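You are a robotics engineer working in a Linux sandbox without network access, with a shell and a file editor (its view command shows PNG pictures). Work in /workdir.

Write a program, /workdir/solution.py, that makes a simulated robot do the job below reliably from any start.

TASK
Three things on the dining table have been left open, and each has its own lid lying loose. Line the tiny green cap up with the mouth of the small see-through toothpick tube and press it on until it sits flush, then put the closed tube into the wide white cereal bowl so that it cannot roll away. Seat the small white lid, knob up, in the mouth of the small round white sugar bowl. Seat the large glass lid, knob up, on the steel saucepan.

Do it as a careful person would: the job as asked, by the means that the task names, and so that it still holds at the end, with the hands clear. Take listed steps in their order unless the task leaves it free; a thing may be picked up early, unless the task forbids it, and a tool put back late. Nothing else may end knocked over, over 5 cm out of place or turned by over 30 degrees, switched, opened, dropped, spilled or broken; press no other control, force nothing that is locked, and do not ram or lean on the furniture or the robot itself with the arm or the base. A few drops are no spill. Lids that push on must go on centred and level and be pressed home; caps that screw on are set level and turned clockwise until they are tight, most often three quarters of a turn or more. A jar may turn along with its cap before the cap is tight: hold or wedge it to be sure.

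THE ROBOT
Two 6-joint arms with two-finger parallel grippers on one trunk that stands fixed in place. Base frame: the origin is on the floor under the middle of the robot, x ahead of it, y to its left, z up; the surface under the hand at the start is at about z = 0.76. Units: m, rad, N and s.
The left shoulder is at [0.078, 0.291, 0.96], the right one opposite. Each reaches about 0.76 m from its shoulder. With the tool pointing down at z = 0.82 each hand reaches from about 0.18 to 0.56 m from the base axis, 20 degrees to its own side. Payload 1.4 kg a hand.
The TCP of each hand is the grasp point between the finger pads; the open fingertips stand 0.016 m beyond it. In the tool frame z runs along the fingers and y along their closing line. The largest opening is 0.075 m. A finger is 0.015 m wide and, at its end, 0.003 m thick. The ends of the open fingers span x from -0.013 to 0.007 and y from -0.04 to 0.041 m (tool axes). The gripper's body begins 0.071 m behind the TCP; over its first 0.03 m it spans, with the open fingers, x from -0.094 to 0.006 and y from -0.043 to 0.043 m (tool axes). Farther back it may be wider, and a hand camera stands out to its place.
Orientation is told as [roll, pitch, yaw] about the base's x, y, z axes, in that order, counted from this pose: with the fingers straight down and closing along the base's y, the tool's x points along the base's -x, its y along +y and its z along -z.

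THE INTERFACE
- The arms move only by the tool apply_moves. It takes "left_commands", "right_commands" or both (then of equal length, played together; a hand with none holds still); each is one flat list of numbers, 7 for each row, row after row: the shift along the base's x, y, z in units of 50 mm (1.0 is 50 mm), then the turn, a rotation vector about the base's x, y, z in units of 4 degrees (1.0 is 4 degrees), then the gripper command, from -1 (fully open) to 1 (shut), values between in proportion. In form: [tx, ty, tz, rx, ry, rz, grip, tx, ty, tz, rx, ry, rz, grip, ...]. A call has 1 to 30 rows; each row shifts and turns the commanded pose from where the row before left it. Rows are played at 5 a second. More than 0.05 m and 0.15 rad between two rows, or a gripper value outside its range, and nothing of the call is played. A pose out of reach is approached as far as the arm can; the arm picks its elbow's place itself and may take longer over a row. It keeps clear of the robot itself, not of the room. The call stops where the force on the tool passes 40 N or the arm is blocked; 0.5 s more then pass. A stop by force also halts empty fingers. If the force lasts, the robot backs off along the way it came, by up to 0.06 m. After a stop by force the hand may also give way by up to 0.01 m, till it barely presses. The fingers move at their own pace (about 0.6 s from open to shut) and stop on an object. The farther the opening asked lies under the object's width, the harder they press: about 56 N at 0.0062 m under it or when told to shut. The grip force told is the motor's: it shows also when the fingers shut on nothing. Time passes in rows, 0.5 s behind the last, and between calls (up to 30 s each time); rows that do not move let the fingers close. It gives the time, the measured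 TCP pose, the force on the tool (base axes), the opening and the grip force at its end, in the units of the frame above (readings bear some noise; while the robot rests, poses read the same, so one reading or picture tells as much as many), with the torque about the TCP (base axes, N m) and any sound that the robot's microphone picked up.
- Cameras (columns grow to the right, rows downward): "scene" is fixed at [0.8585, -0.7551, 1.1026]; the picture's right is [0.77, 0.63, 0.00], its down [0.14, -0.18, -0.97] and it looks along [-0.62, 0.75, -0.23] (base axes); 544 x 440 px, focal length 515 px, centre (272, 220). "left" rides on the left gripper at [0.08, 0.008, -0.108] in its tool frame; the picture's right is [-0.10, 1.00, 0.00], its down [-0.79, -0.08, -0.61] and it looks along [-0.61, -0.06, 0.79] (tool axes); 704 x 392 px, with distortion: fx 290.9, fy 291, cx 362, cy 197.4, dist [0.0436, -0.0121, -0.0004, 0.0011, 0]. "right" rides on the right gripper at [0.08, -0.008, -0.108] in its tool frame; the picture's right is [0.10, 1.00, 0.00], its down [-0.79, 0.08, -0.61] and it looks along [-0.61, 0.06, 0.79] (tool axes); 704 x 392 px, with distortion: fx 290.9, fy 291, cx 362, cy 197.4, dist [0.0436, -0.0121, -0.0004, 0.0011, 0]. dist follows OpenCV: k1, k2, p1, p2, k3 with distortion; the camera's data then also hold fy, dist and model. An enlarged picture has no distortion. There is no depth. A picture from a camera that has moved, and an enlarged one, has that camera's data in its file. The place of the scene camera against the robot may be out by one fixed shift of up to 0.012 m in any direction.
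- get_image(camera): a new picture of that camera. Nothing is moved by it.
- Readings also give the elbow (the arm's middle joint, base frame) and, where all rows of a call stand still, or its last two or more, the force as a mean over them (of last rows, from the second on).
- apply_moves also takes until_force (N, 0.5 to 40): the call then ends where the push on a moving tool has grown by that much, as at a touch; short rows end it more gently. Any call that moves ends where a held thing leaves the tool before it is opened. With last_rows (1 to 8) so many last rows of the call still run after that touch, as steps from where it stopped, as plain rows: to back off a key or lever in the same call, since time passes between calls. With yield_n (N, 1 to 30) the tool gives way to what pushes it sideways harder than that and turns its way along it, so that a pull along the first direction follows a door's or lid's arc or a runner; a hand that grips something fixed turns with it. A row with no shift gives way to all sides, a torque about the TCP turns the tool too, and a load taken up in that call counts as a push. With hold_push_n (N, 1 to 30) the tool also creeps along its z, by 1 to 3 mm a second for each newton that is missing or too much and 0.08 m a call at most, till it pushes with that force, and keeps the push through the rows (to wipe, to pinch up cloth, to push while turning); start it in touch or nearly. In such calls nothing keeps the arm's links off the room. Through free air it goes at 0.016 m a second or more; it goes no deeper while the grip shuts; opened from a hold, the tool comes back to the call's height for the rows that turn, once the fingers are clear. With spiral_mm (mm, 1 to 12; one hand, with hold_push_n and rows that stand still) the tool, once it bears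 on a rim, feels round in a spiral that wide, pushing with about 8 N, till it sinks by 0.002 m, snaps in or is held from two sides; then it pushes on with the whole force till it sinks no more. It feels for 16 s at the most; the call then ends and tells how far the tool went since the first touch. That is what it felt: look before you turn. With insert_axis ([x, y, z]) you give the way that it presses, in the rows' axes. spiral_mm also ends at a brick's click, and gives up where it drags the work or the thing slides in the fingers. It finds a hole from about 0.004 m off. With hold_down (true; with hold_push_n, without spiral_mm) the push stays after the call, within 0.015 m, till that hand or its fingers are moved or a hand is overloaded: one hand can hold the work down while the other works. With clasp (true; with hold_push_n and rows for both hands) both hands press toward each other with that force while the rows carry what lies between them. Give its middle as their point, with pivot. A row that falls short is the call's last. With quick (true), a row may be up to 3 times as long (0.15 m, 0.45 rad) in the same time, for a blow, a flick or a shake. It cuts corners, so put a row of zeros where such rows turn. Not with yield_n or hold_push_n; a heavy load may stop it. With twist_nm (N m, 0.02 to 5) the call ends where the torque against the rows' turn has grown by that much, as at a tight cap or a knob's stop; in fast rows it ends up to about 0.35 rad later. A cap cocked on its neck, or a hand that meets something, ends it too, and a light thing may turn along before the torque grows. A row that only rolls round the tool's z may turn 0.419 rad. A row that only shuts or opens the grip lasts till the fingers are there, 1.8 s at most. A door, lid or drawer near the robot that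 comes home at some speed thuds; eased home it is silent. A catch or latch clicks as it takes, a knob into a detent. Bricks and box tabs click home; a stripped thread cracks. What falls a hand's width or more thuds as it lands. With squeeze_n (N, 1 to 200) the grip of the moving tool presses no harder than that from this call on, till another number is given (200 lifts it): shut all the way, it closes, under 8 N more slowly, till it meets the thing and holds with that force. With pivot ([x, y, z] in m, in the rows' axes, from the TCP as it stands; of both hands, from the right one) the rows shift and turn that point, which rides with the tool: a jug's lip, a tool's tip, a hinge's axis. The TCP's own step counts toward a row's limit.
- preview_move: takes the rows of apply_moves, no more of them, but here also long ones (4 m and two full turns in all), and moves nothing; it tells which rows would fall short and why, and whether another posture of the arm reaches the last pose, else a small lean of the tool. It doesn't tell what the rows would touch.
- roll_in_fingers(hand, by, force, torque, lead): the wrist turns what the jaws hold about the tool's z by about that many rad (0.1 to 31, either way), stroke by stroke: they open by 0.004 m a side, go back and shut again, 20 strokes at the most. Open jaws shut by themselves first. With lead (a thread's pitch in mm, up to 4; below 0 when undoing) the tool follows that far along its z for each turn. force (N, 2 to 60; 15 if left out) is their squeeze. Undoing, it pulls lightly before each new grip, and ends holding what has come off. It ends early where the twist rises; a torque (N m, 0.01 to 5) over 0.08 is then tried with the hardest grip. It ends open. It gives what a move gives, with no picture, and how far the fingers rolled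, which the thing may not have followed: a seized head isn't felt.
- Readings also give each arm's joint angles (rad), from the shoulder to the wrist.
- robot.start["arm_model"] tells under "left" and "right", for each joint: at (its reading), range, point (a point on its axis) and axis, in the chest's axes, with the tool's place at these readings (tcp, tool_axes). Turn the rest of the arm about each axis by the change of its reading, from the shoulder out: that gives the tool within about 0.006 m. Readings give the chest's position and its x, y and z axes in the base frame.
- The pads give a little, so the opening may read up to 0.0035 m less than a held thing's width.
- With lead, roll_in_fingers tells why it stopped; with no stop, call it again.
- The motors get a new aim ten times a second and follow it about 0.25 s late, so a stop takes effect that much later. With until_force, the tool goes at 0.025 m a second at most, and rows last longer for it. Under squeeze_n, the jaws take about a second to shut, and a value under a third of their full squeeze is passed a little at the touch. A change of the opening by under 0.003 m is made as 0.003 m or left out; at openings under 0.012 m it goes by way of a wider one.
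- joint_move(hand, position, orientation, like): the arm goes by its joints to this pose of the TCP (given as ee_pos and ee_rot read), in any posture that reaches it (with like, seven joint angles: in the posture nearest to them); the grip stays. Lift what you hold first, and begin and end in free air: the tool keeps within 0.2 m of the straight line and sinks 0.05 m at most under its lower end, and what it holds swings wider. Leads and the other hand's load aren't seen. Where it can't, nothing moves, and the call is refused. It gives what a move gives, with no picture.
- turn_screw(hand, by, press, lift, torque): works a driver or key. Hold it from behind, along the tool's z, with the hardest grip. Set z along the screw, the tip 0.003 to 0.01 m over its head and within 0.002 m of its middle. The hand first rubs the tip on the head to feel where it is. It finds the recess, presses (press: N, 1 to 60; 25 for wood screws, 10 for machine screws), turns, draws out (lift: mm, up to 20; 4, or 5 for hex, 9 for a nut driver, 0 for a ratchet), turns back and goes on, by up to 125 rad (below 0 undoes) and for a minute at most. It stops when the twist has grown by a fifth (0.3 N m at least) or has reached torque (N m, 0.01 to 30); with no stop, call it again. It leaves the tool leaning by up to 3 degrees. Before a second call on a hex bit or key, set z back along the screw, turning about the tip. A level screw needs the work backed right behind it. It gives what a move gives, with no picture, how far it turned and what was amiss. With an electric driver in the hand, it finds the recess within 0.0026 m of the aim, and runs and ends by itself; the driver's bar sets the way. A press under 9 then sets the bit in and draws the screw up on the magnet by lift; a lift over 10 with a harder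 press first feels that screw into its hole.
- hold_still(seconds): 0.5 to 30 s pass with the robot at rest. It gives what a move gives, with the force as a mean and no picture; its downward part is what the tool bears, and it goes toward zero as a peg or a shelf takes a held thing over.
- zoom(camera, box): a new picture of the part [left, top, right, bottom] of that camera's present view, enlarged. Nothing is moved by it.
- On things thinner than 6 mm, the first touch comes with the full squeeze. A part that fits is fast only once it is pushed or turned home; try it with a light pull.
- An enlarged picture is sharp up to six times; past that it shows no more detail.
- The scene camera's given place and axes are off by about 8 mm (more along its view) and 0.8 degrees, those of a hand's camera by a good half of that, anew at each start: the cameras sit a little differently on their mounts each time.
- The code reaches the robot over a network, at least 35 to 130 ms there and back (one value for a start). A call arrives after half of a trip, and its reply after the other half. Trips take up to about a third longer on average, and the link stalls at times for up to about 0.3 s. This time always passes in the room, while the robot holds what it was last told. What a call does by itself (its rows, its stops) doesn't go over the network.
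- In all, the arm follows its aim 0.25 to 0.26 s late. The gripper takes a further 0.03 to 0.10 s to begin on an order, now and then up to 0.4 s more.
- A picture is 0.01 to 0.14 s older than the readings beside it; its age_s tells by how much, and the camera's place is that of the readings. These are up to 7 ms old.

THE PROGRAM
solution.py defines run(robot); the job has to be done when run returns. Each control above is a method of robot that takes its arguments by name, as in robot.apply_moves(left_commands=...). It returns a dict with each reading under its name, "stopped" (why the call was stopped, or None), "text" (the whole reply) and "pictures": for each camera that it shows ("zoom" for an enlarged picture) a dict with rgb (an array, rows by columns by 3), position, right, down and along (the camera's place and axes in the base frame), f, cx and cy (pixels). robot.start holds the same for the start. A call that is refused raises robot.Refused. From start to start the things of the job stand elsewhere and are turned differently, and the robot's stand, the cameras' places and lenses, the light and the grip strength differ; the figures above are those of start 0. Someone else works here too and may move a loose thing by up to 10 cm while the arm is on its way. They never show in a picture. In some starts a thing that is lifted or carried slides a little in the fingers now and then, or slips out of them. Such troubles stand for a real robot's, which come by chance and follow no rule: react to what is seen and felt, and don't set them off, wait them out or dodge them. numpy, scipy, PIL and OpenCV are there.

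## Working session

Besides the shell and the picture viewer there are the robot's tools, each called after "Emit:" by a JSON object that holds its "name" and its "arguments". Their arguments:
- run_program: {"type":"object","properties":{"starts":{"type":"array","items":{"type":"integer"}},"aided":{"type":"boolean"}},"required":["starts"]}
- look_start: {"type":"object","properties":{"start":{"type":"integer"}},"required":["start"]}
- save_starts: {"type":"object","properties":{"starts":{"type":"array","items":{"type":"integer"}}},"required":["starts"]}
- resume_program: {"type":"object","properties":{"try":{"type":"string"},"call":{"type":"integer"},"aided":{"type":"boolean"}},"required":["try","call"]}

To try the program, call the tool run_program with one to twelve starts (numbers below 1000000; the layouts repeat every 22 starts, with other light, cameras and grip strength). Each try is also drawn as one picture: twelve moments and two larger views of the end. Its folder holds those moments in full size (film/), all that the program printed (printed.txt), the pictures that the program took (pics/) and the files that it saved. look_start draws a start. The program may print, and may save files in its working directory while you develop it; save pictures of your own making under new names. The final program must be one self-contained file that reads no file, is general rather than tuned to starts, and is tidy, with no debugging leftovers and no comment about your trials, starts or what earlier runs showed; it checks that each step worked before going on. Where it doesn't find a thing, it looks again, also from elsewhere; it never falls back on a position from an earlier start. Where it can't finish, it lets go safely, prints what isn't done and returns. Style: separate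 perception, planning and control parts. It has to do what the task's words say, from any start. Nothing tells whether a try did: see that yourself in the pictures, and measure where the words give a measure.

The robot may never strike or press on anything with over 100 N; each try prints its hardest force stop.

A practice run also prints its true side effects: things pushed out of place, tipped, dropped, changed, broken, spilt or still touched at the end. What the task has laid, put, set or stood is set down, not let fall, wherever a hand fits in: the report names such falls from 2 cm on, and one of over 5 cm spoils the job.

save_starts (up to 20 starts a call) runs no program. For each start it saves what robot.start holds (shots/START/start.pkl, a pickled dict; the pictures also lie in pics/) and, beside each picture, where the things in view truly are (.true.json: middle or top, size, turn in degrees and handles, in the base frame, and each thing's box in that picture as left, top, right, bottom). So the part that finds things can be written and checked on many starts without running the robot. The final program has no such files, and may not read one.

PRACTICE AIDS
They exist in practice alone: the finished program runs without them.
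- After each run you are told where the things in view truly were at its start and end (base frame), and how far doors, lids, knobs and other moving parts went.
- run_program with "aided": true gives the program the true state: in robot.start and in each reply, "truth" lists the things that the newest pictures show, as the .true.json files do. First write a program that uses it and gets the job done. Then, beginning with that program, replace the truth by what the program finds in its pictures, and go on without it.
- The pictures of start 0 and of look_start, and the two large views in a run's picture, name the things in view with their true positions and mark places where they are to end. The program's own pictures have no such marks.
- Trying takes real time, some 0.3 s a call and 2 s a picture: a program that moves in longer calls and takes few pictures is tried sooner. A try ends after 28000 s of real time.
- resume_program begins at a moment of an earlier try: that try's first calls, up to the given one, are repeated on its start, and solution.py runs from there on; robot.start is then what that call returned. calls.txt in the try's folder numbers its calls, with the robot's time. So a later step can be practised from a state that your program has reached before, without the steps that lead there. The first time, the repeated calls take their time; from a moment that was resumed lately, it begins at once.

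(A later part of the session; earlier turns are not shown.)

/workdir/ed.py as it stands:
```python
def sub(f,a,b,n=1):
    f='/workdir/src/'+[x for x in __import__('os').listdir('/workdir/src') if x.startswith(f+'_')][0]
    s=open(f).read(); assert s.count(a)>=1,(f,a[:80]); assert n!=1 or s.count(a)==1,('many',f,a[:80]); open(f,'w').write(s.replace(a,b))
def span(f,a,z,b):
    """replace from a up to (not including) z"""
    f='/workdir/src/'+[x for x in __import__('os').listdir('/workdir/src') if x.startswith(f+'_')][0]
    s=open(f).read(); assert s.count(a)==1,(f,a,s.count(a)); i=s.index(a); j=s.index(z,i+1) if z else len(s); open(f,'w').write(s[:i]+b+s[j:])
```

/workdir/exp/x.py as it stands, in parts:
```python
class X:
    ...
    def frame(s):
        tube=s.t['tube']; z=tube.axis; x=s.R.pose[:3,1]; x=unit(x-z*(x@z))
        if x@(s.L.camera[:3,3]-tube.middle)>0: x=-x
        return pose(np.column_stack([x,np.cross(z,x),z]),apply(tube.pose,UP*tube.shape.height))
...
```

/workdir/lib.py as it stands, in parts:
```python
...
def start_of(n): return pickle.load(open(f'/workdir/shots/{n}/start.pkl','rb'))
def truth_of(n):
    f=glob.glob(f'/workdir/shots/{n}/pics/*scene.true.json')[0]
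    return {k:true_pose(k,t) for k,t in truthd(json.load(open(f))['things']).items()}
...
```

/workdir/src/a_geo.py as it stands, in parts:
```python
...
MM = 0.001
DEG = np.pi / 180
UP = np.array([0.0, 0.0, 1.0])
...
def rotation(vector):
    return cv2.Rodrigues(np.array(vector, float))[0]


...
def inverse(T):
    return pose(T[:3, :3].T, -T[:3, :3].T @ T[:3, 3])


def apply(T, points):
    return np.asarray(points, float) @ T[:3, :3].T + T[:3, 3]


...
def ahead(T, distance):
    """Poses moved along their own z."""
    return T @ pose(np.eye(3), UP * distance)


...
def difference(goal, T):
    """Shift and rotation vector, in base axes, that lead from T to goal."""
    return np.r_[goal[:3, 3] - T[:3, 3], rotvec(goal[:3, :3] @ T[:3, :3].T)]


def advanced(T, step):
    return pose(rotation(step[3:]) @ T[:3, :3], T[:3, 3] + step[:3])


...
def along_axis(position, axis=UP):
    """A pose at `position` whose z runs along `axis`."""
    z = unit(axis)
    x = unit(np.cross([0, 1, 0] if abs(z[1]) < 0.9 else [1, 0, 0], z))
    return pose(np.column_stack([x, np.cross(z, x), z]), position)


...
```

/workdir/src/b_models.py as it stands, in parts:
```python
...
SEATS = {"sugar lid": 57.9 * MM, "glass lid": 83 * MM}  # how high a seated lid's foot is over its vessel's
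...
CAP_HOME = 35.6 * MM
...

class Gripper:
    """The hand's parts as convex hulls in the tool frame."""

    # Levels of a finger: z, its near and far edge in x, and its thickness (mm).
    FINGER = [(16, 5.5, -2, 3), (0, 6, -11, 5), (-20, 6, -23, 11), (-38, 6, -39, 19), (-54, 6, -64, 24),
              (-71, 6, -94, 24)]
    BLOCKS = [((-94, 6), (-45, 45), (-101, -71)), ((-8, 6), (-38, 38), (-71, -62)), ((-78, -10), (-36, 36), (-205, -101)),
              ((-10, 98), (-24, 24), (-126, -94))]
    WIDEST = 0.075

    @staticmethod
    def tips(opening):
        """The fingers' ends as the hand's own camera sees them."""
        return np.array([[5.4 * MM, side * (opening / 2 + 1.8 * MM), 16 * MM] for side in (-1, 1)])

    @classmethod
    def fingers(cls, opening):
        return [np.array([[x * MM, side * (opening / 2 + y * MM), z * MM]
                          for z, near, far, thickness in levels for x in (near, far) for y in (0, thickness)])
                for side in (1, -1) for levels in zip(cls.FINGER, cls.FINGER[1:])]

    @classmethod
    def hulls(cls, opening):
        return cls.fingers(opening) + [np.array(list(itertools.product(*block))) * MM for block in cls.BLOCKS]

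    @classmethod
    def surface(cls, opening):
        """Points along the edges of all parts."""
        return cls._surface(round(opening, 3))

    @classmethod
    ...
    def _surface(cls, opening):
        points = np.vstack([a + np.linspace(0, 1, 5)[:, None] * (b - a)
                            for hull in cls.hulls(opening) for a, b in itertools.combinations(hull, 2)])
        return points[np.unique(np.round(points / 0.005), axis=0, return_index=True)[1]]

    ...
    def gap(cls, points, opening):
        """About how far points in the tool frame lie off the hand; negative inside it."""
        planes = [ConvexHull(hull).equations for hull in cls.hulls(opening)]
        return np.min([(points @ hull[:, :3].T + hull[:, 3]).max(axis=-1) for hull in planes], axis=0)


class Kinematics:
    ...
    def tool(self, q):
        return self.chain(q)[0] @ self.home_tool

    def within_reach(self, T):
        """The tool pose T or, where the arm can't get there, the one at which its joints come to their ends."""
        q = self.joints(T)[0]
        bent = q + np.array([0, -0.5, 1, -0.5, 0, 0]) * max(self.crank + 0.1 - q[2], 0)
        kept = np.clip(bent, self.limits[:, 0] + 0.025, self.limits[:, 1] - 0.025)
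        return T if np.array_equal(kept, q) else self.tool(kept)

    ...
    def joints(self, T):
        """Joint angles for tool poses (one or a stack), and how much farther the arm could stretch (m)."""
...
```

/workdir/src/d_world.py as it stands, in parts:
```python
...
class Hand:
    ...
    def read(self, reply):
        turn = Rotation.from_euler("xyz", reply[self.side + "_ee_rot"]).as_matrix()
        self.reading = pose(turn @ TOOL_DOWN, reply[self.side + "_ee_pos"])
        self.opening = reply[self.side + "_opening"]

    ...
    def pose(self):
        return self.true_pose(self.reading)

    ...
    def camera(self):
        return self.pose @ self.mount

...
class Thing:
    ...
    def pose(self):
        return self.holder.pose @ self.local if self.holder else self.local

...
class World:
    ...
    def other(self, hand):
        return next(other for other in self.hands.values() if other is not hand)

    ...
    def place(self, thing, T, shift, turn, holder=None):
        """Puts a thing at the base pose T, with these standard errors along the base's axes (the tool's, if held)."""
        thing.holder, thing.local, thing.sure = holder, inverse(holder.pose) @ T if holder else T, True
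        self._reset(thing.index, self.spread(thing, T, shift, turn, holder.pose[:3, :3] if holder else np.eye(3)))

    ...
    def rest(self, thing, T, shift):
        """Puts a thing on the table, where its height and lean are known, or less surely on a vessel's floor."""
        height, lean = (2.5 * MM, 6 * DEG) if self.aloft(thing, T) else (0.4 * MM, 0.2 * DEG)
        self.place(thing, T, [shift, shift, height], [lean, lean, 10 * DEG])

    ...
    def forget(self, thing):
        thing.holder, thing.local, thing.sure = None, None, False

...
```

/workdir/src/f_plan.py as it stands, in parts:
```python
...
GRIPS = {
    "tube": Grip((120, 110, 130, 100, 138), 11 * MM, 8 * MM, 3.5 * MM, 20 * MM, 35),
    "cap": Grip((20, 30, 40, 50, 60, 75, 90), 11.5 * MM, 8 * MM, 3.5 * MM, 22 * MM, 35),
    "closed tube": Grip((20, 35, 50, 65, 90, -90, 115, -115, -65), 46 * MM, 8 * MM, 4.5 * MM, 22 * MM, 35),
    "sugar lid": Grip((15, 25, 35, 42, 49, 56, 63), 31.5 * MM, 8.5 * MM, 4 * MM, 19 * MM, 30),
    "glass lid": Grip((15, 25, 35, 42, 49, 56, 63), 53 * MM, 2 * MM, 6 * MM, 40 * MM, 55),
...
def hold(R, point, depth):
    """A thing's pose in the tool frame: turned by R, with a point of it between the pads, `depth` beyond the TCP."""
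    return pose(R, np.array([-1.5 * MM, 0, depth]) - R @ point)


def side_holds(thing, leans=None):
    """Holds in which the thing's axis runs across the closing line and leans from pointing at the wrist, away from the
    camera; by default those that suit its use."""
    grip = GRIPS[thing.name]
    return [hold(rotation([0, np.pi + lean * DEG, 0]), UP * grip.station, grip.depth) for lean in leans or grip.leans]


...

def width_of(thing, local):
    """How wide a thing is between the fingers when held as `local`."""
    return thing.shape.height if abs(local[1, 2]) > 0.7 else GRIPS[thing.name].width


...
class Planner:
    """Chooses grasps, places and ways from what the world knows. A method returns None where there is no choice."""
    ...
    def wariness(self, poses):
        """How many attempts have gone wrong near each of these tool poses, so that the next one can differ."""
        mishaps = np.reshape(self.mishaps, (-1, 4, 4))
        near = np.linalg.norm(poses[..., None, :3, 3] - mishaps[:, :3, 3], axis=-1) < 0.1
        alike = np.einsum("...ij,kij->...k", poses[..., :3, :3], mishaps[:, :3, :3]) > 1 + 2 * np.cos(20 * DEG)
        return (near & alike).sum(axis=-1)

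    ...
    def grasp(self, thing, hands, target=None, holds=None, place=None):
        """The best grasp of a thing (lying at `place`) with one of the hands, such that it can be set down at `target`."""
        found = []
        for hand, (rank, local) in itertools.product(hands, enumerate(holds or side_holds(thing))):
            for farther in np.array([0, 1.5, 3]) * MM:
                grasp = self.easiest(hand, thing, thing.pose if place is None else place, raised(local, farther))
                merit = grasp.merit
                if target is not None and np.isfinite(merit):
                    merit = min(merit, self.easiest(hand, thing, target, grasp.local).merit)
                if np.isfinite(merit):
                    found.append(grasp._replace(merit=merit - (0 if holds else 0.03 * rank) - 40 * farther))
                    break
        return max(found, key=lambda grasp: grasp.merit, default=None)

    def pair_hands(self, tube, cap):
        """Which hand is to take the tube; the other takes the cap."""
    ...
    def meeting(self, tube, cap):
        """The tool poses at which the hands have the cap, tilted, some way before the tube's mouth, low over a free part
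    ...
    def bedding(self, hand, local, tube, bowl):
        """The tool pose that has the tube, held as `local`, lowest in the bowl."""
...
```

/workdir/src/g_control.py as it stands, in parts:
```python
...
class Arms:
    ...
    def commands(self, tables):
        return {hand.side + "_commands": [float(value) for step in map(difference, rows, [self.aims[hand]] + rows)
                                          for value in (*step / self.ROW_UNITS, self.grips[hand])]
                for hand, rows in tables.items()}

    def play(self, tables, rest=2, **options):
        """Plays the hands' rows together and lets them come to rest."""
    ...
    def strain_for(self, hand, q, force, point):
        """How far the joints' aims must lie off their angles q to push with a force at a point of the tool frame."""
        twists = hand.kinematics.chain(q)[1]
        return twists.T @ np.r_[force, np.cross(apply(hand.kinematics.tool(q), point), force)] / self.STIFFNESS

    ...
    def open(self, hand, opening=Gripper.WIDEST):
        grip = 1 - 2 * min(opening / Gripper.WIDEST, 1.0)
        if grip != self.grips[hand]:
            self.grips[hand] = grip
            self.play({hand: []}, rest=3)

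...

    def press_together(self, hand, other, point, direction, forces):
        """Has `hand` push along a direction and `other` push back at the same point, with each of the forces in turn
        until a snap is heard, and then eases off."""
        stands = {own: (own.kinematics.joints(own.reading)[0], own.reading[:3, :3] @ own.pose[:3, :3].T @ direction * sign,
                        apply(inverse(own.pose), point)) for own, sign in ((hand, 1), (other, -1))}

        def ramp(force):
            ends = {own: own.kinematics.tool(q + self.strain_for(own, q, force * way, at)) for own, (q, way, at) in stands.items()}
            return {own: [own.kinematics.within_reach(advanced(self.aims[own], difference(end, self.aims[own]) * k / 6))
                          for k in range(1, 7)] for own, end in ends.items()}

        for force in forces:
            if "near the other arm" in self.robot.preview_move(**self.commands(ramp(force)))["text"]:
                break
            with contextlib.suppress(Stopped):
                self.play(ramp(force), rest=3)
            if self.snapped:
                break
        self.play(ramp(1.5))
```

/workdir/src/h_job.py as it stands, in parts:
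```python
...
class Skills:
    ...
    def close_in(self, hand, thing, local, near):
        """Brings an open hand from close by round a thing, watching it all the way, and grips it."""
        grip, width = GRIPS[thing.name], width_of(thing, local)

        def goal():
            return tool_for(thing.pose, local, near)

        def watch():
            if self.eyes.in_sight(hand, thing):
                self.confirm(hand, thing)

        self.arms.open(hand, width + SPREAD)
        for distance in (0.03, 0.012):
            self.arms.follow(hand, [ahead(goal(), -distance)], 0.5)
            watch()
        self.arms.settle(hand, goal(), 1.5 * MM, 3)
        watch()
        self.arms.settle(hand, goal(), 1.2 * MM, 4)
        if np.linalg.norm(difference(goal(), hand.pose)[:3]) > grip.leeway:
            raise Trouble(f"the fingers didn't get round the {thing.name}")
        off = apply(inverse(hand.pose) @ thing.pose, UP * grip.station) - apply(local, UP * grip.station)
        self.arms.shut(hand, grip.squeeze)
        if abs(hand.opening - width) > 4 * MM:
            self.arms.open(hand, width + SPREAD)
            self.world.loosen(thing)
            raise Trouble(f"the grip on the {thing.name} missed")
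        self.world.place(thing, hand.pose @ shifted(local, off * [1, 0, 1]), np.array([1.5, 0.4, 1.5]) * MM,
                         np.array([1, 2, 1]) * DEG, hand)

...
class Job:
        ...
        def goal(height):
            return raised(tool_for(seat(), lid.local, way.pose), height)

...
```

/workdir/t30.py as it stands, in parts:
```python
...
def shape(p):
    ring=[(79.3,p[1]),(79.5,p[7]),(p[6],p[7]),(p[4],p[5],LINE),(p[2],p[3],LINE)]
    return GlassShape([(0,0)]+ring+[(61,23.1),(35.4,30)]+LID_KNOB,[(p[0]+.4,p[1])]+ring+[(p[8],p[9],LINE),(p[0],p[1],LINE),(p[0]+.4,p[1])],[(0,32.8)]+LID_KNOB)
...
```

```bash
cd /workdir && cat > t41.py <<'E'
# all plans of the job on the 22 layouts
exec(open('/workdir/lib.py').read())
from multiprocessing import Pool
def lean(g): return round(np.degrees(np.arctan2(-g.local[0,2],-g.local[2,2])))
def one(n):
    st=start_of(n); W=World(st); P=Planner(W); tr=truth_of(n); hs=list(W.hands.values()); T=W.things; t0=time.process_time()
    for k,X in tr.items(): W.rest(T[k],X,0.002)
    h=P.pair_hands(T['tube'],T['cap']); out=f'{n:2d}'
    for k,own in (('cap',W.other(h)),('tube',h)):
        g=P.grasp(T[k],[own])
        if not g: return out+f' NO {k}'
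        out+=f' {k[0]}:{own.side[0]}{lean(g)}/{apply(g.local,UP*GRIPS[k].station)[2]*1000:.0f}/{g.merit:.2f}'; own.reading=g.pose; own.opening=GRIPS[k].width; W.place(T[k],T[k].pose,MM,DEG,own)
    m=P.meeting(T['tube'],T['cap']); out+=' meet:'+('NO' if m is None else f'{m[0][2,3]*1000:.0f}')
    own=T['cap'].holder; loc=ahead(T['cap'].local,-CAP_HOME); W.forget(T['cap']); W.forget(T['tube'])
    b=P.bedding(own,loc,T['closed tube'],T['cereal bowl'])
    if b is None: out+=' bed:NO'
    else: Q=b@loc; out+=f" bed:{(apply(Q,T['closed tube'].shape.middle)[2]-0.779)*1000:.0f}"
    for l,v in (('sugar lid','sugar bowl'),('glass lid','saucepan')):
        seat=along_axis(T[v].pose[:3,3]+UP*SEATS[l]); g=P.grasp(T[l],hs,seat)
        out+=f' {l[0]}:'+(f'{g.hand.side[0]}{lean(g)}/{g.merit:.2f}' if g else 'NO'); W.place(T[l],seat,MM,DEG)
    return out
with Pool(2) as Pl: print('\n'.join(Pl.map(one,range(22))))
E
python3 t41.py > /tmp/before.txt; python3 - <<'E'
exec(open('/workdir/ed.py').read())
span('b','class Gripper:','    WIDEST =','''class Gripper:
    """The hand's parts as convex hulls in the tool frame."""

    # Levels of a finger: z, its near and far edge in x, and its thickness (mm); as it looks, and the room that it takes.
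    FINGER = [(16, 5.5, -2, 3), (0, 6, -11, 5), (-20, 6, -23, 11), (-38, 6, -39, 19), (-54, 6, -64, 24), (-71, 6, -94, 24)]
    FINGER_BULK = [(16, 6, -11, 3), (0, 6, -25, 6), (-20, 6, -44, 14), (-38, 6, -62, 21), (-54, 6, -77, 24), (-71, 6, -94, 24)]
    BLOCKS = [((-94, 6), (-45, 45), (-101, -71)), ((-8, 6), (-38, 38), (-71, -62)), ((-78, -10), (-36, 36), (-205, -101)),
              ((-10, 98), (-24, 24), (-126, -94))]
''')
span('b','    @classmethod\n    def fingers','    @classmethod\n    def surface','''    @classmethod
    def hulls(cls, opening, bulk=False):
        finger = cls.FINGER_BULK if bulk else cls.FINGER
        fingers = [[[x, side * (opening / 2 / MM + y), z] for z, near, far, thickness in levels
                    for x in (near, far) for y in (0, thickness)] for side in (1, -1) for levels in zip(finger, finger[1:])]
        return [np.array(hull) * MM for hull in fingers + [list(itertools.product(*block)) for block in cls.BLOCKS]]

''')
sub('b','for hull in cls.hulls(opening) for a, b','for hull in cls.hulls(opening, bulk=True) for a, b')
sub('b','equations for hull in cls.hulls(opening)]','equations for hull in cls.hulls(opening, bulk=True)]')
sub('b','''        return points[np.unique(np.round(points / 0.005), axis=0, return_index=True)[1]]''','''        return points[np.unique(np.round(points / 0.005), axis=0, return_index=True)[1]]''')
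sub('f','''    return [hold(rotation([0, np.pi + lean * DEG, 0]), UP * grip.station, grip.depth) for lean in leans or grip.leans]
''','''    return [hold(rotation([0, np.pi + lean * DEG, 0]), UP * grip.station, grip.depth) for lean in grip.leans]
''')
span('f','def side_holds','def width_of','''def useful_holds(thing):
    """The holds that suit a thing's use. Its axis runs across the closing line, and leans from pointing at the wrist,
    away from the camera."""
    grip = GRIPS[thing.name]
    return [hold(rotation([0, np.pi + lean * DEG, 0]), UP * grip.station, grip.depth) for lean in grip.leans]


def all_holds(thing):
    """Every way to hold a small thing, round its waist or by its two ends."""
    turns = [[0, lean, 0] for lean in range(0, 360, 10)] + [[90, 0, 0], [-90, 0, 0]]
    return [hold(rotation(np.array(turn) * DEG), thing.shape.middle, GRIPS[thing.name].depth) for turn in turns]


''')
sub('f','side_holds(thing)','useful_holds(thing)')
E
grep -n "Gripper.fingers\|cls.fingers" src/[a-h]_*; python3 t41.py > /tmp/after.txt; paste /tmp/before.txt /tmp/after.txt
```

```text
 0 c:l20/8/0.61 t:r120/11/0.51 meet:843 bed:20 s:r25/0.73 g:l25/0.73	 0 c:l20/10/0.57 t:r120/11/0.51 meet:843 bed:20 s:r25/0.73 g:l25/0.73
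 1 c:l40/10/0.49 t:r130/11/0.27 meet:819 bed:32 s:r49/0.64 g:l56/0.50	 1 c:l40/10/0.49 t:r130/11/0.27 meet:819 bed:32 s:r49/0.64 g:l56/0.50
 2 c:l20/8/0.61 t:r120/11/0.49 meet:812 bed:20 s:r35/0.70 g:l25/0.72	 2 c:l20/10/0.57 t:r120/11/0.48 meet:812 bed:20 s:r35/0.70 g:l25/0.72
 3 c:l20/8/0.57 t:r130/11/0.42 meet:831 bed:20 s:r49/0.63 g:l49/0.64	 3 c:l20/10/0.53 t:r130/11/0.41 meet:831 bed:20 s:r49/0.63 g:l49/0.64
 4 c:l20/8/0.60 t:r120/11/0.49 meet:813 bed:20 s:r35/0.72 g:l42/0.68	 4 c:l20/10/0.56 t:r120/11/0.48 meet:813 bed:20 s:r35/0.72 g:l42/0.68
 5 c:l20/8/0.57 t:r120/11/0.52 meet:812 bed:20 s:r42/0.67 g:l42/0.66	 5 c:l20/10/0.52 t:r120/11/0.51 meet:812 bed:20 s:r42/0.67 g:l42/0.66
 6 c:l20/8/0.61 t:r120/11/0.49 meet:812 bed:20 s:r25/0.74 g:l25/0.72	 6 c:l20/10/0.57 t:r120/11/0.48 meet:812 bed:20 s:r25/0.74 g:l25/0.72
 7 c:l20/8/0.60 t:r120/11/0.45 meet:813 bed:20 s:r42/0.68 g:l35/0.69	 7 c:l20/10/0.56 t:r120/11/0.45 meet:813 bed:20 s:r42/0.68 g:l35/0.69
 8 c:l20/8/0.57 t:r120/11/0.52 meet:812 bed:20 s:r42/0.67 g:l42/0.66	 8 c:l20/10/0.52 t:r120/11/0.51 meet:812 bed:20 s:r42/0.67 g:l42/0.66
 9 c:l20/8/0.59 t:r120/11/0.51 meet:813 bed:17 s:r35/0.71 g:l42/0.68	 9 c:l20/10/0.55 t:r120/11/0.50 meet:813 bed:17 s:r35/0.71 g:l42/0.68
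10 c:l20/8/0.61 t:r120/11/0.45 meet:812 bed:20 s:r35/0.69 g:l25/0.72	10 c:l20/10/0.57 t:r120/11/0.45 meet:812 bed:20 s:r35/0.69 g:l25/0.72
11 c:l20/8/0.57 t:r130/11/0.42 meet:831 bed:20 s:r35/0.70 g:l49/0.64	11 c:l20/10/0.53 t:r130/11/0.41 meet:831 bed:20 s:r35/0.70 g:l49/0.64
12 c:l20/8/0.59 t:r110/10/0.52 meet:804 bed:20 s:r42/0.68 g:l35/0.70	12 c:l20/10/0.55 t:r110/10/0.51 meet:804 bed:20 s:r42/0.68 g:l35/0.70
13 c:l20/8/0.60 t:r110/10/0.52 meet:844 bed:20 s:r25/0.74 g:l25/0.72	13 c:l20/10/0.56 t:r110/10/0.52 meet:844 bed:20 s:r25/0.74 g:l25/0.72
14 c:l20/8/0.61 t:r120/11/0.49 meet:812 bed:20 s:r35/0.71 g:l25/0.72	14 c:l20/10/0.57 t:r120/11/0.48 meet:812 bed:20 s:r35/0.71 g:l25/0.72
15 c:l20/8/0.59 t:r110/10/0.52 meet:813 bed:20 s:r35/0.70 g:l35/0.69	15 c:l20/10/0.55 t:r110/10/0.51 meet:813 bed:20 s:r35/0.70 g:l35/0.69
16 c:l20/8/0.61 t:r130/11/0.38 meet:831 bed:20 s:r42/0.68 g:l35/0.69	16 c:l20/10/0.56 t:r130/11/0.37 meet:831 bed:20 s:r42/0.68 g:l35/0.69
17 c:l20/8/0.61 t:r120/11/0.51 meet:812 bed:17 s:r25/0.75 g:l25/0.71	17 c:l20/10/0.57 t:r120/11/0.50 meet:812 bed:17 s:r25/0.75 g:l25/0.71
18 c:l20/8/0.57 t:r130/11/0.42 meet:831 bed:20 s:r42/0.66 g:l49/0.64	18 c:l20/10/0.53 t:r130/11/0.41 meet:831 bed:20 s:r42/0.66 g:l49/0.64
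19 c:l30/10/0.51 t:r120/11/0.48 meet:812 bed:20 s:r35/0.74 g:l49/0.63	19 c:l30/10/0.51 t:r120/11/0.47 meet:812 bed:20 s:r35/0.74 g:l49/0.63
20 c:l20/8/0.60 t:r120/11/0.45 meet:813 bed:20 s:r42/0.66 g:l35/0.69	20 c:l20/10/0.56 t:r120/11/0.45 meet:813 bed:20 s:r42/0.66 g:l35/0.69
21 c:l20/8/0.60 t:r120/11/0.45 meet:813 bed:20 s:r35/0.70 g:l35/0.69	21 c:l20/10/0.56 t:r120/11/0.45 meet:813 bed:20 s:r35/0.70 g:l35/0.69
```

```bash
cd /workdir && python3 - <<'E'
exec(open('/workdir/ed.py').read())
sub('b','FINGER_BULK = [(16, 6, -11, 3)','FINGER_BULK = [(16, 5.5, -11, 3)')
E
./lg 022_start29 . 400 72 90 | grep -v " track \|preview" | sed 's/; the commanded pose is now the measured one//'; grep -n "stopped\|blocked" runs/022_start29/calls.txt | head -5; sed -n 73,82p runs/022_start29/calls.txt | cut -c1-200
```

```text
[73 124.0] mv l9 [490 83 816] F[-2 5 2] o21.5 r9 [483 47 820] F[-4 -8 -2] o19.8 
[75 126.5] mv l9 [490 82 817] F[1 7 2] o21.5 r9 [483 48 821] F[2 -7 -3] o19.8 
[77 129.4] mv l9 [492 82 815] F[2 13 5] o21.5 r9 [484 43 818] F[-4 -14 -4] o19.8 stopped in row 9 (right hand): the arm was blocked ['stops so far: 1']
[78 131.0] hold_still {'seconds': 1.0} ['stops so far: 1']
[80 133.9] mv l9 [494 84 815] F[0 16 6] o21.5 r9 [486 46 817] F[-11 -21 -5] o19.8 stopped in row 9 (right hand): the arm was blocked ['stops so far: 2']
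[81 135.5] hold_still {'seconds': 1.0} ['stops so far: 2']
[83 137.8] mv l9 [496 86 816] F[0 1 0] o21.5 r9 [488 49 820] F[-3 -4 -1] o19.8 stopped in row 7 (right hand): the arm was blocked ['left hand out of reach, approached as far as the arm can: row 6 (row 6: the arm would meet the other arm; short by 0.006 m and 0.017 rad)', 'heard: snap', 'stops so far: 3']
[84 139.4] hold_still {'seconds': 1.0} ['stops so far: 3']
[85 141.6] mv l8 [494 86 816] F[1 2 0] o21.5 r8 [486 49 819] F[4 1 -1] o19.8 ['stops so far: 3']
[85 141.6] == press_together left right -> None 
[86 143.0] mv r3 [484 53 822] F[1 0 -1] o41.8 ['stops so far: 3']
[87 145.0] mv r7 [488 9 871] F[6 4 -1] o41.8 ['stops so far: 3'] off [2.3 6.1 4.6] 2.5
[88 145.0] == cap_gap left closed tube -> 0.0008 
[88 145.0] #70 gapfits [0.89 0.83 0.84 0.84 0.84 0.79] [36.4, 36.4, 36.4, 36.4, 36.4]
[88 145.0] >> locate closed tube cereal bowl
[88 145.0] == bedding left T[14 0 54]z[-0.34 0 -0.94] -> T[614 36 823]z[0.7 -0.12 -0.71] 
[89 152.3] mv r27 [346 -316 1030] F[3 1 2] o41.8 ['stops so far: 3'] off [-0.2 6.5 8.3] 3.2
[90 159.0] mv l30 [611 39 898] F[0 0 2] o21.5 ['stops so far: 3'] off [-1.7 -4.4 5.9] 1.0
73 124.0 s apply_moves
74 124.1 s preview_move
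75 126.5 s apply_moves
76 126.5 s preview_move
77 129.4 s apply_moves
78 131.0 s hold_still
79 131.0 s preview_move
80 133.9 s apply_moves
81 135.5 s hold_still
82 135.6 s preview_move
```

```bash
cd /workdir && python3 - <<'E'
exec(open('/workdir/ed.py').read())
span('g','    def press_together','',  '''    def press_together(self, hand, other, point, direction, forces):
        """Has `hand` push along a direction and `other` push back at the same point, with each of the forces in turn
        until a snap is heard or something gives way, and then eases off."""
        stands = {own: (own.kinematics.joints(own.reading)[0], apply(inverse(own.pose), point),
                        sign * own.reading[:3, :3] @ own.pose[:3, :3].T @ direction)
                  for own, sign in ((hand, 1), (other, -1))}

        def ramp(force):
            tables = {}
            for own, (q, at, way) in stands.items():
                step = difference(own.kinematics.tool(q + self.strain_for(own, q, force * way, at)), self.aims[own])
                tables[own] = [own.kinematics.within_reach(advanced(self.aims[own], step * k / 6)) for k in range(1, 7)]
            return tables

        def apart():
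            return (other.pose[:3, 3] - hand.pose[:3, 3]) @ direction

        at_first = apart()
        for force in forces:
            if "near the other arm" in self.robot.preview_move(**self.commands(ramp(force)))["text"]:
                break
            with contextlib.suppress(Stopped):
                self.play(ramp(force), rest=3)
            if self.snapped or apart() < at_first - 0.015:
                break
        self.play(ramp(1.5))


''')
sub('h','''        if np.linalg.norm(difference(goal(), hand.pose)[:3]) > grip.leeway:
''','''        leeway = grip.leeway * min(1 + 0.5 * self.planner.wariness(near), 2)
        if np.linalg.norm(difference(goal(), hand.pose)[:3]) > leeway:
''')
E
tail -c 200 src/g_control.py | cat -A | tail -5; cat src/[a-h]_*.py | awk 'length>120' | wc -l; cat src/[a-h]_*.py | awk 'length>132' | wc -l; python3 -m pyflakes --version; python3 -m black --version; python3 -m pycodestyle --version; python3 -m vulture --version
```

```text
            if self.snapped or apart() < at_first - 0.015:$
                break$
        self.play(ramp(1.5))$
$
$
50
5
python3.13: No module named pyflakes
python3.13: No module named black
python3.13: No module named pycodestyle
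python3.13: No module named vulture
```

```bash
cd /workdir && grep -n '.\{121,\}' src/[a-h]_*.py | sed 's#src/##; s#_[a-z]*.py##' | cut -c1-175; cat > unused.py <<'E'
import ast,glob,collections,builtins,symtable
src=''.join(open(f).read() for f in sorted(glob.glob('/workdir/src/[a-h]_*.py'))); T=ast.parse(src)
use=collections.Counter()
for n in ast.walk(T):
    if isinstance(n,ast.Name) and isinstance(n.ctx,ast.Load): use[n.id]+=1
    if isinstance(n,ast.Attribute) and isinstance(n.ctx,ast.Load): use[n.attr]+=1
for n in ast.walk(T):
    if isinstance(n,(ast.FunctionDef,ast.ClassDef)) and not use[n.name] and not n.name.startswith('__'): print('unused def',n.name)
    if isinstance(n,ast.Attribute) and isinstance(n.ctx,ast.Store) and not use[n.attr]: print('unused attr',n.attr)
    if isinstance(n,ast.Name) and isinstance(n.ctx,ast.Store) and not use[n.id] and n.id!='_': print('unused name',n.id)
    if isinstance(n,ast.FunctionDef):
        loads={x.id for x in ast.walk(n) if isinstance(x,ast.Name) and isinstance(x.ctx,ast.Load)}
        for a in {x.id for x in ast.walk(n) if isinstance(x,ast.Name) and isinstance(x.ctx,ast.Store)}|{a.arg for a in n.args.args}:
            if a not in loads and a not in('_','self','cls'): print('unused local',n.name,a)
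top=symtable.symtable(src,'s','exec'); G={s.get_name() for s in top.get_symbols() if s.is_assigned() or s.is_imported() or s.is_namespace()}|set(dir(builtins))
def walk(t):
    for s in t.get_symbols():
        if s.is_global() and s.is_referenced() and s.get_name() not in G: print('UNDEFINED',t.get_name(),s.get_name())
    for c in t.get_children(): walk(c)
walk(top)
E
python3 unused.py
```

```text
b:53:        rings = [(r, z, np.linspace(0, 2 * np.pi, int(2 * np.pi * r / spacing) + 1, endpoint=False)) for r, z in self.rz]
b:106:# with the range of its darker parts' lightness against the table's; for small things, the Lab colour by which they stand out; and
b:129:                                 [(79.3, 1.5)] + LID_RING + [(79, 11.5), (79, 1.5, LINE), (79.3, 1.5)], [(0, 32.8)] + LID_KNOB),
b:140:    "cap": Kind(Shape([(0, 16), (9.1, 16), (9.1, 0, LINE), (11.2, 0, LINE), (11.2, 17.05), (10.65, 17.75, LINE), (0, 17.75)]),
b:152:    # Levels of a finger: z, its near and far edge in x, and its thickness (mm); as it looks, and the room that it takes.
b:153:    FINGER = [(16, 5.5, -2, 3), (0, 6, -11, 5), (-20, 6, -23, 11), (-38, 6, -39, 19), (-54, 6, -64, 24), (-71, 6, -94, 24)]
b:154:    FINGER_BULK = [(16, 5.5, -11, 3), (0, 6, -25, 6), (-20, 6, -44, 14), (-38, 6, -62, 21), (-54, 6, -77, 24), (-71, 6, -94, 24)]
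b:155:    BLOCKS = [((-94, 6), (-45, 45), (-101, -71)), ((-8, 6), (-38, 38), (-71, -62)), ((-78, -10), (-36, 36), (-205, -101)),
b:168:                    for x in (near, far) for y in (0, thickness)] for side in (1, -1) for levels in zip(finger, finger[1:])]
c:34:            maps = cv2.initUndistortRectifyMap(K, np.array(picture["dist"], float), None, K, rgb.shape[1::-1], cv2.CV_32FC1)
c:159:        grid = np.stack(np.meshgrid(np.arange(left, right, 1.3 * blur), np.arange(top, bottom, 1.3 * blur)), -1).reshape(-1, 2)
c:174:        if len(chosen) < keep and all(np.linalg.norm(apply(T, shape.middle) - apply(other, shape.middle)) > 0.3 * shape.size
c:199:            covered = stats[k, cv2.CC_STAT_AREA] * view.depth(point) ** 3 / np.linalg.norm(point - view.eye) / view.f[0] ** 2
c:200:            if 0.2 * area < covered < 3.5 * area and all(np.linalg.norm(point - other) > 0.025 for _, other, _ in spots):
d:34:        return advanced(self.kinematics.chain(q + self.offsets)[0] @ inverse(self.kinematics.chain(q)[0]) @ reading, self.play)
d:164:            self.place(thing, along_axis(under + UP * (TABLE + vessel.shape.height - 4 * MM)), [8 * MM, 8 * MM, 3 * MM], 7 * DEG)
d:248:            J[:, hand.mount_index] = np.array([projected(1e-5 * e) - projected(np.zeros(6)) for e in np.eye(6)]).T / 1e-5
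e:16:    return proposal.fit.quality - 0.25 * max(0.8 - proposal.fit.coverage, 0) + 0.06 * isinstance(proposal.thing.shape, GlassShape)
e:73:        view.solids = [(other.shape, other.pose) for other in self.world.things.values() if other.sure and other is not thing]
e:169:            if fit and fit.coverage > 0.4 and in_work_area(middle) and (thing.small or self._toned_right(view, thing, fit.pose)):
e:190:        return any(np.linalg.norm((other.middle - proposal.resting[:3, 3])[:2]) < 0.75 * (other.shape.radius + proposal.thing.shape.radius)
e:254:            body = best_fit([fit_contour(view, tube, ahead(home, -gap), home, covariance, 8) for gap in np.arange(0, 5) * MM])
f:9:# beyond the TCP that point lies at the least, how far the hand may be off, the thing's width there, and the squeeze (N).
f:48:    """The tool pose that has a round thing, held as `local`, at `place`; of all turns about its axis, that nearest to `near`."""
f:50:    return place @ pose(rotation([0, 0, np.arctan2(turn[1, 0] - turn[0, 1], turn[0, 0] + turn[1, 1])]), np.zeros(3)) @ inverse(local)
f:98:                       clearance(placed[..., ends, :], things) + 3 * MM, clearance(placed[..., ~ends, :], things)], axis=0)
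f:102:        return min([np.linalg.norm((point - thing.middle)[:2]) - thing.shape.radius for thing in self.standing(*but)] + [1.0])
f:120:            merit = (np.minimum(margin, 0.4) + 0.1 * margin - slope + 15 * np.minimum(room, 0.02) + 8 * (past_plate - 0.04)
f:139:        """The best grasp of a thing (lying at `place`) with one of the hands, such that it can be set down at `target`."""
f:164:        """The tool poses at which the hands have the cap, tilted, some way before the tube's mouth, low over a free part
f:175:                                         *(ahead(turns, tube.shape.height + gap) @ inverse(cap.local) @ tilt for gap in (0, 0.045)))
f:207:        spots = np.array([(back, height) for back in np.arange(-0.008, 0.045, 0.008) for height in np.arange(0.021, 0.066, 0.003)])
f:234:        spots = [np.array([x, y, TABLE]) for x in np.arange(0.37 + shape.radius, 0.6, 0.03) for y in np.arange(-0.3, 0.31, 0.03)]
f:237:        spots.sort(key=lambda spot: np.linalg.norm(spot - thing.middle) + thing.small * 1.5 * np.linalg.norm(spot - [0.46, 0, TABLE]))
f:242:            yield [(raised(standing_on_spot(rotation(np.cross(R[:, 2], UP) * slant * DEG) @ R), 1.5 * MM), standing_on_spot(R))
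f:249:            if holds and self.grasp(thing, hands, release, holds) and self.grasp(thing, self.world.hands.values(), place=rest):
f:286:        views = [(0.38, 0.20, 1.04, -15, 20), (0.29, 0.28, 1.0, 0, 0), (0.47, 0.11, 1.0, -35, 20), (0.42, 0.33, 1.04, 5, 20),
f:307:        shifts = np.array(list(itertools.product((0, -0.05, -0.1), hand.sign * np.arange(0.02, 0.4, 0.02), (0, 0.03, 0.06, 0.1))))
f:308:        poses = np.array([advanced(hand.pose, np.r_[shift, 0, 0, heading_of((now + shift)[:2] - base) - heading_of(now[:2] - base)])
f:324:        floor = np.clip(lowest(goal), TABLE + 0.028, CLUTTER_TOP) if self.world.held_by(hand) and all_known else CLUTTER_TOP
g:33:                self.note(self.robot.joint_move(hand=hand.side, position=aim[:3, 3].tolist(), orientation=angles.tolist()))
g:110:            strain = strain + (step > 0.0012) * np.clip(high - strain, 0, high - low) - (step < -0.0012) * np.clip(strain - low, 0, high - low)
h:133:            elif self.planner.still_good(grasp, thing, thing.pose) and not any(other.strayed for other in self.things.values()):
h:140:        self.arms.follow(hand, [raised(ahead(off_plate, -back / 2), 0.012), raised(ahead(off_plate, -back), 0.028)], 0.35)
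h:201:        self.skills, self.world, self.eyes, self.arms, self.planner = skills, skills.world, skills.eyes, skills.arms, skills.planner
h:206:        return [self.eyes.inspect(own.holder, own, other)[1] for own, other in ((self.tube, self.cap), (self.cap, self.tube))]
h:336:        self.world, self.eyes, self.arms, self.planner, self.things = skills.world, skills.eyes, skills.arms, skills.planner, skills.things
h:353:        if tube.holder and tube.holder is not nearest and self.planner.bedding(tube.holder, tube.local, tube, bowl) is None:
h:380:        return bool(tube.sure and not tube.holder and np.linalg.norm((tube.middle - bowl.middle)[:2]) < 0.6 * bowl.shape.radius)
h:476:        missing += [f"the {thing.name} isn't in its place at the {vessel.name}" for _, thing, vessel in steps if thing not in done]
```

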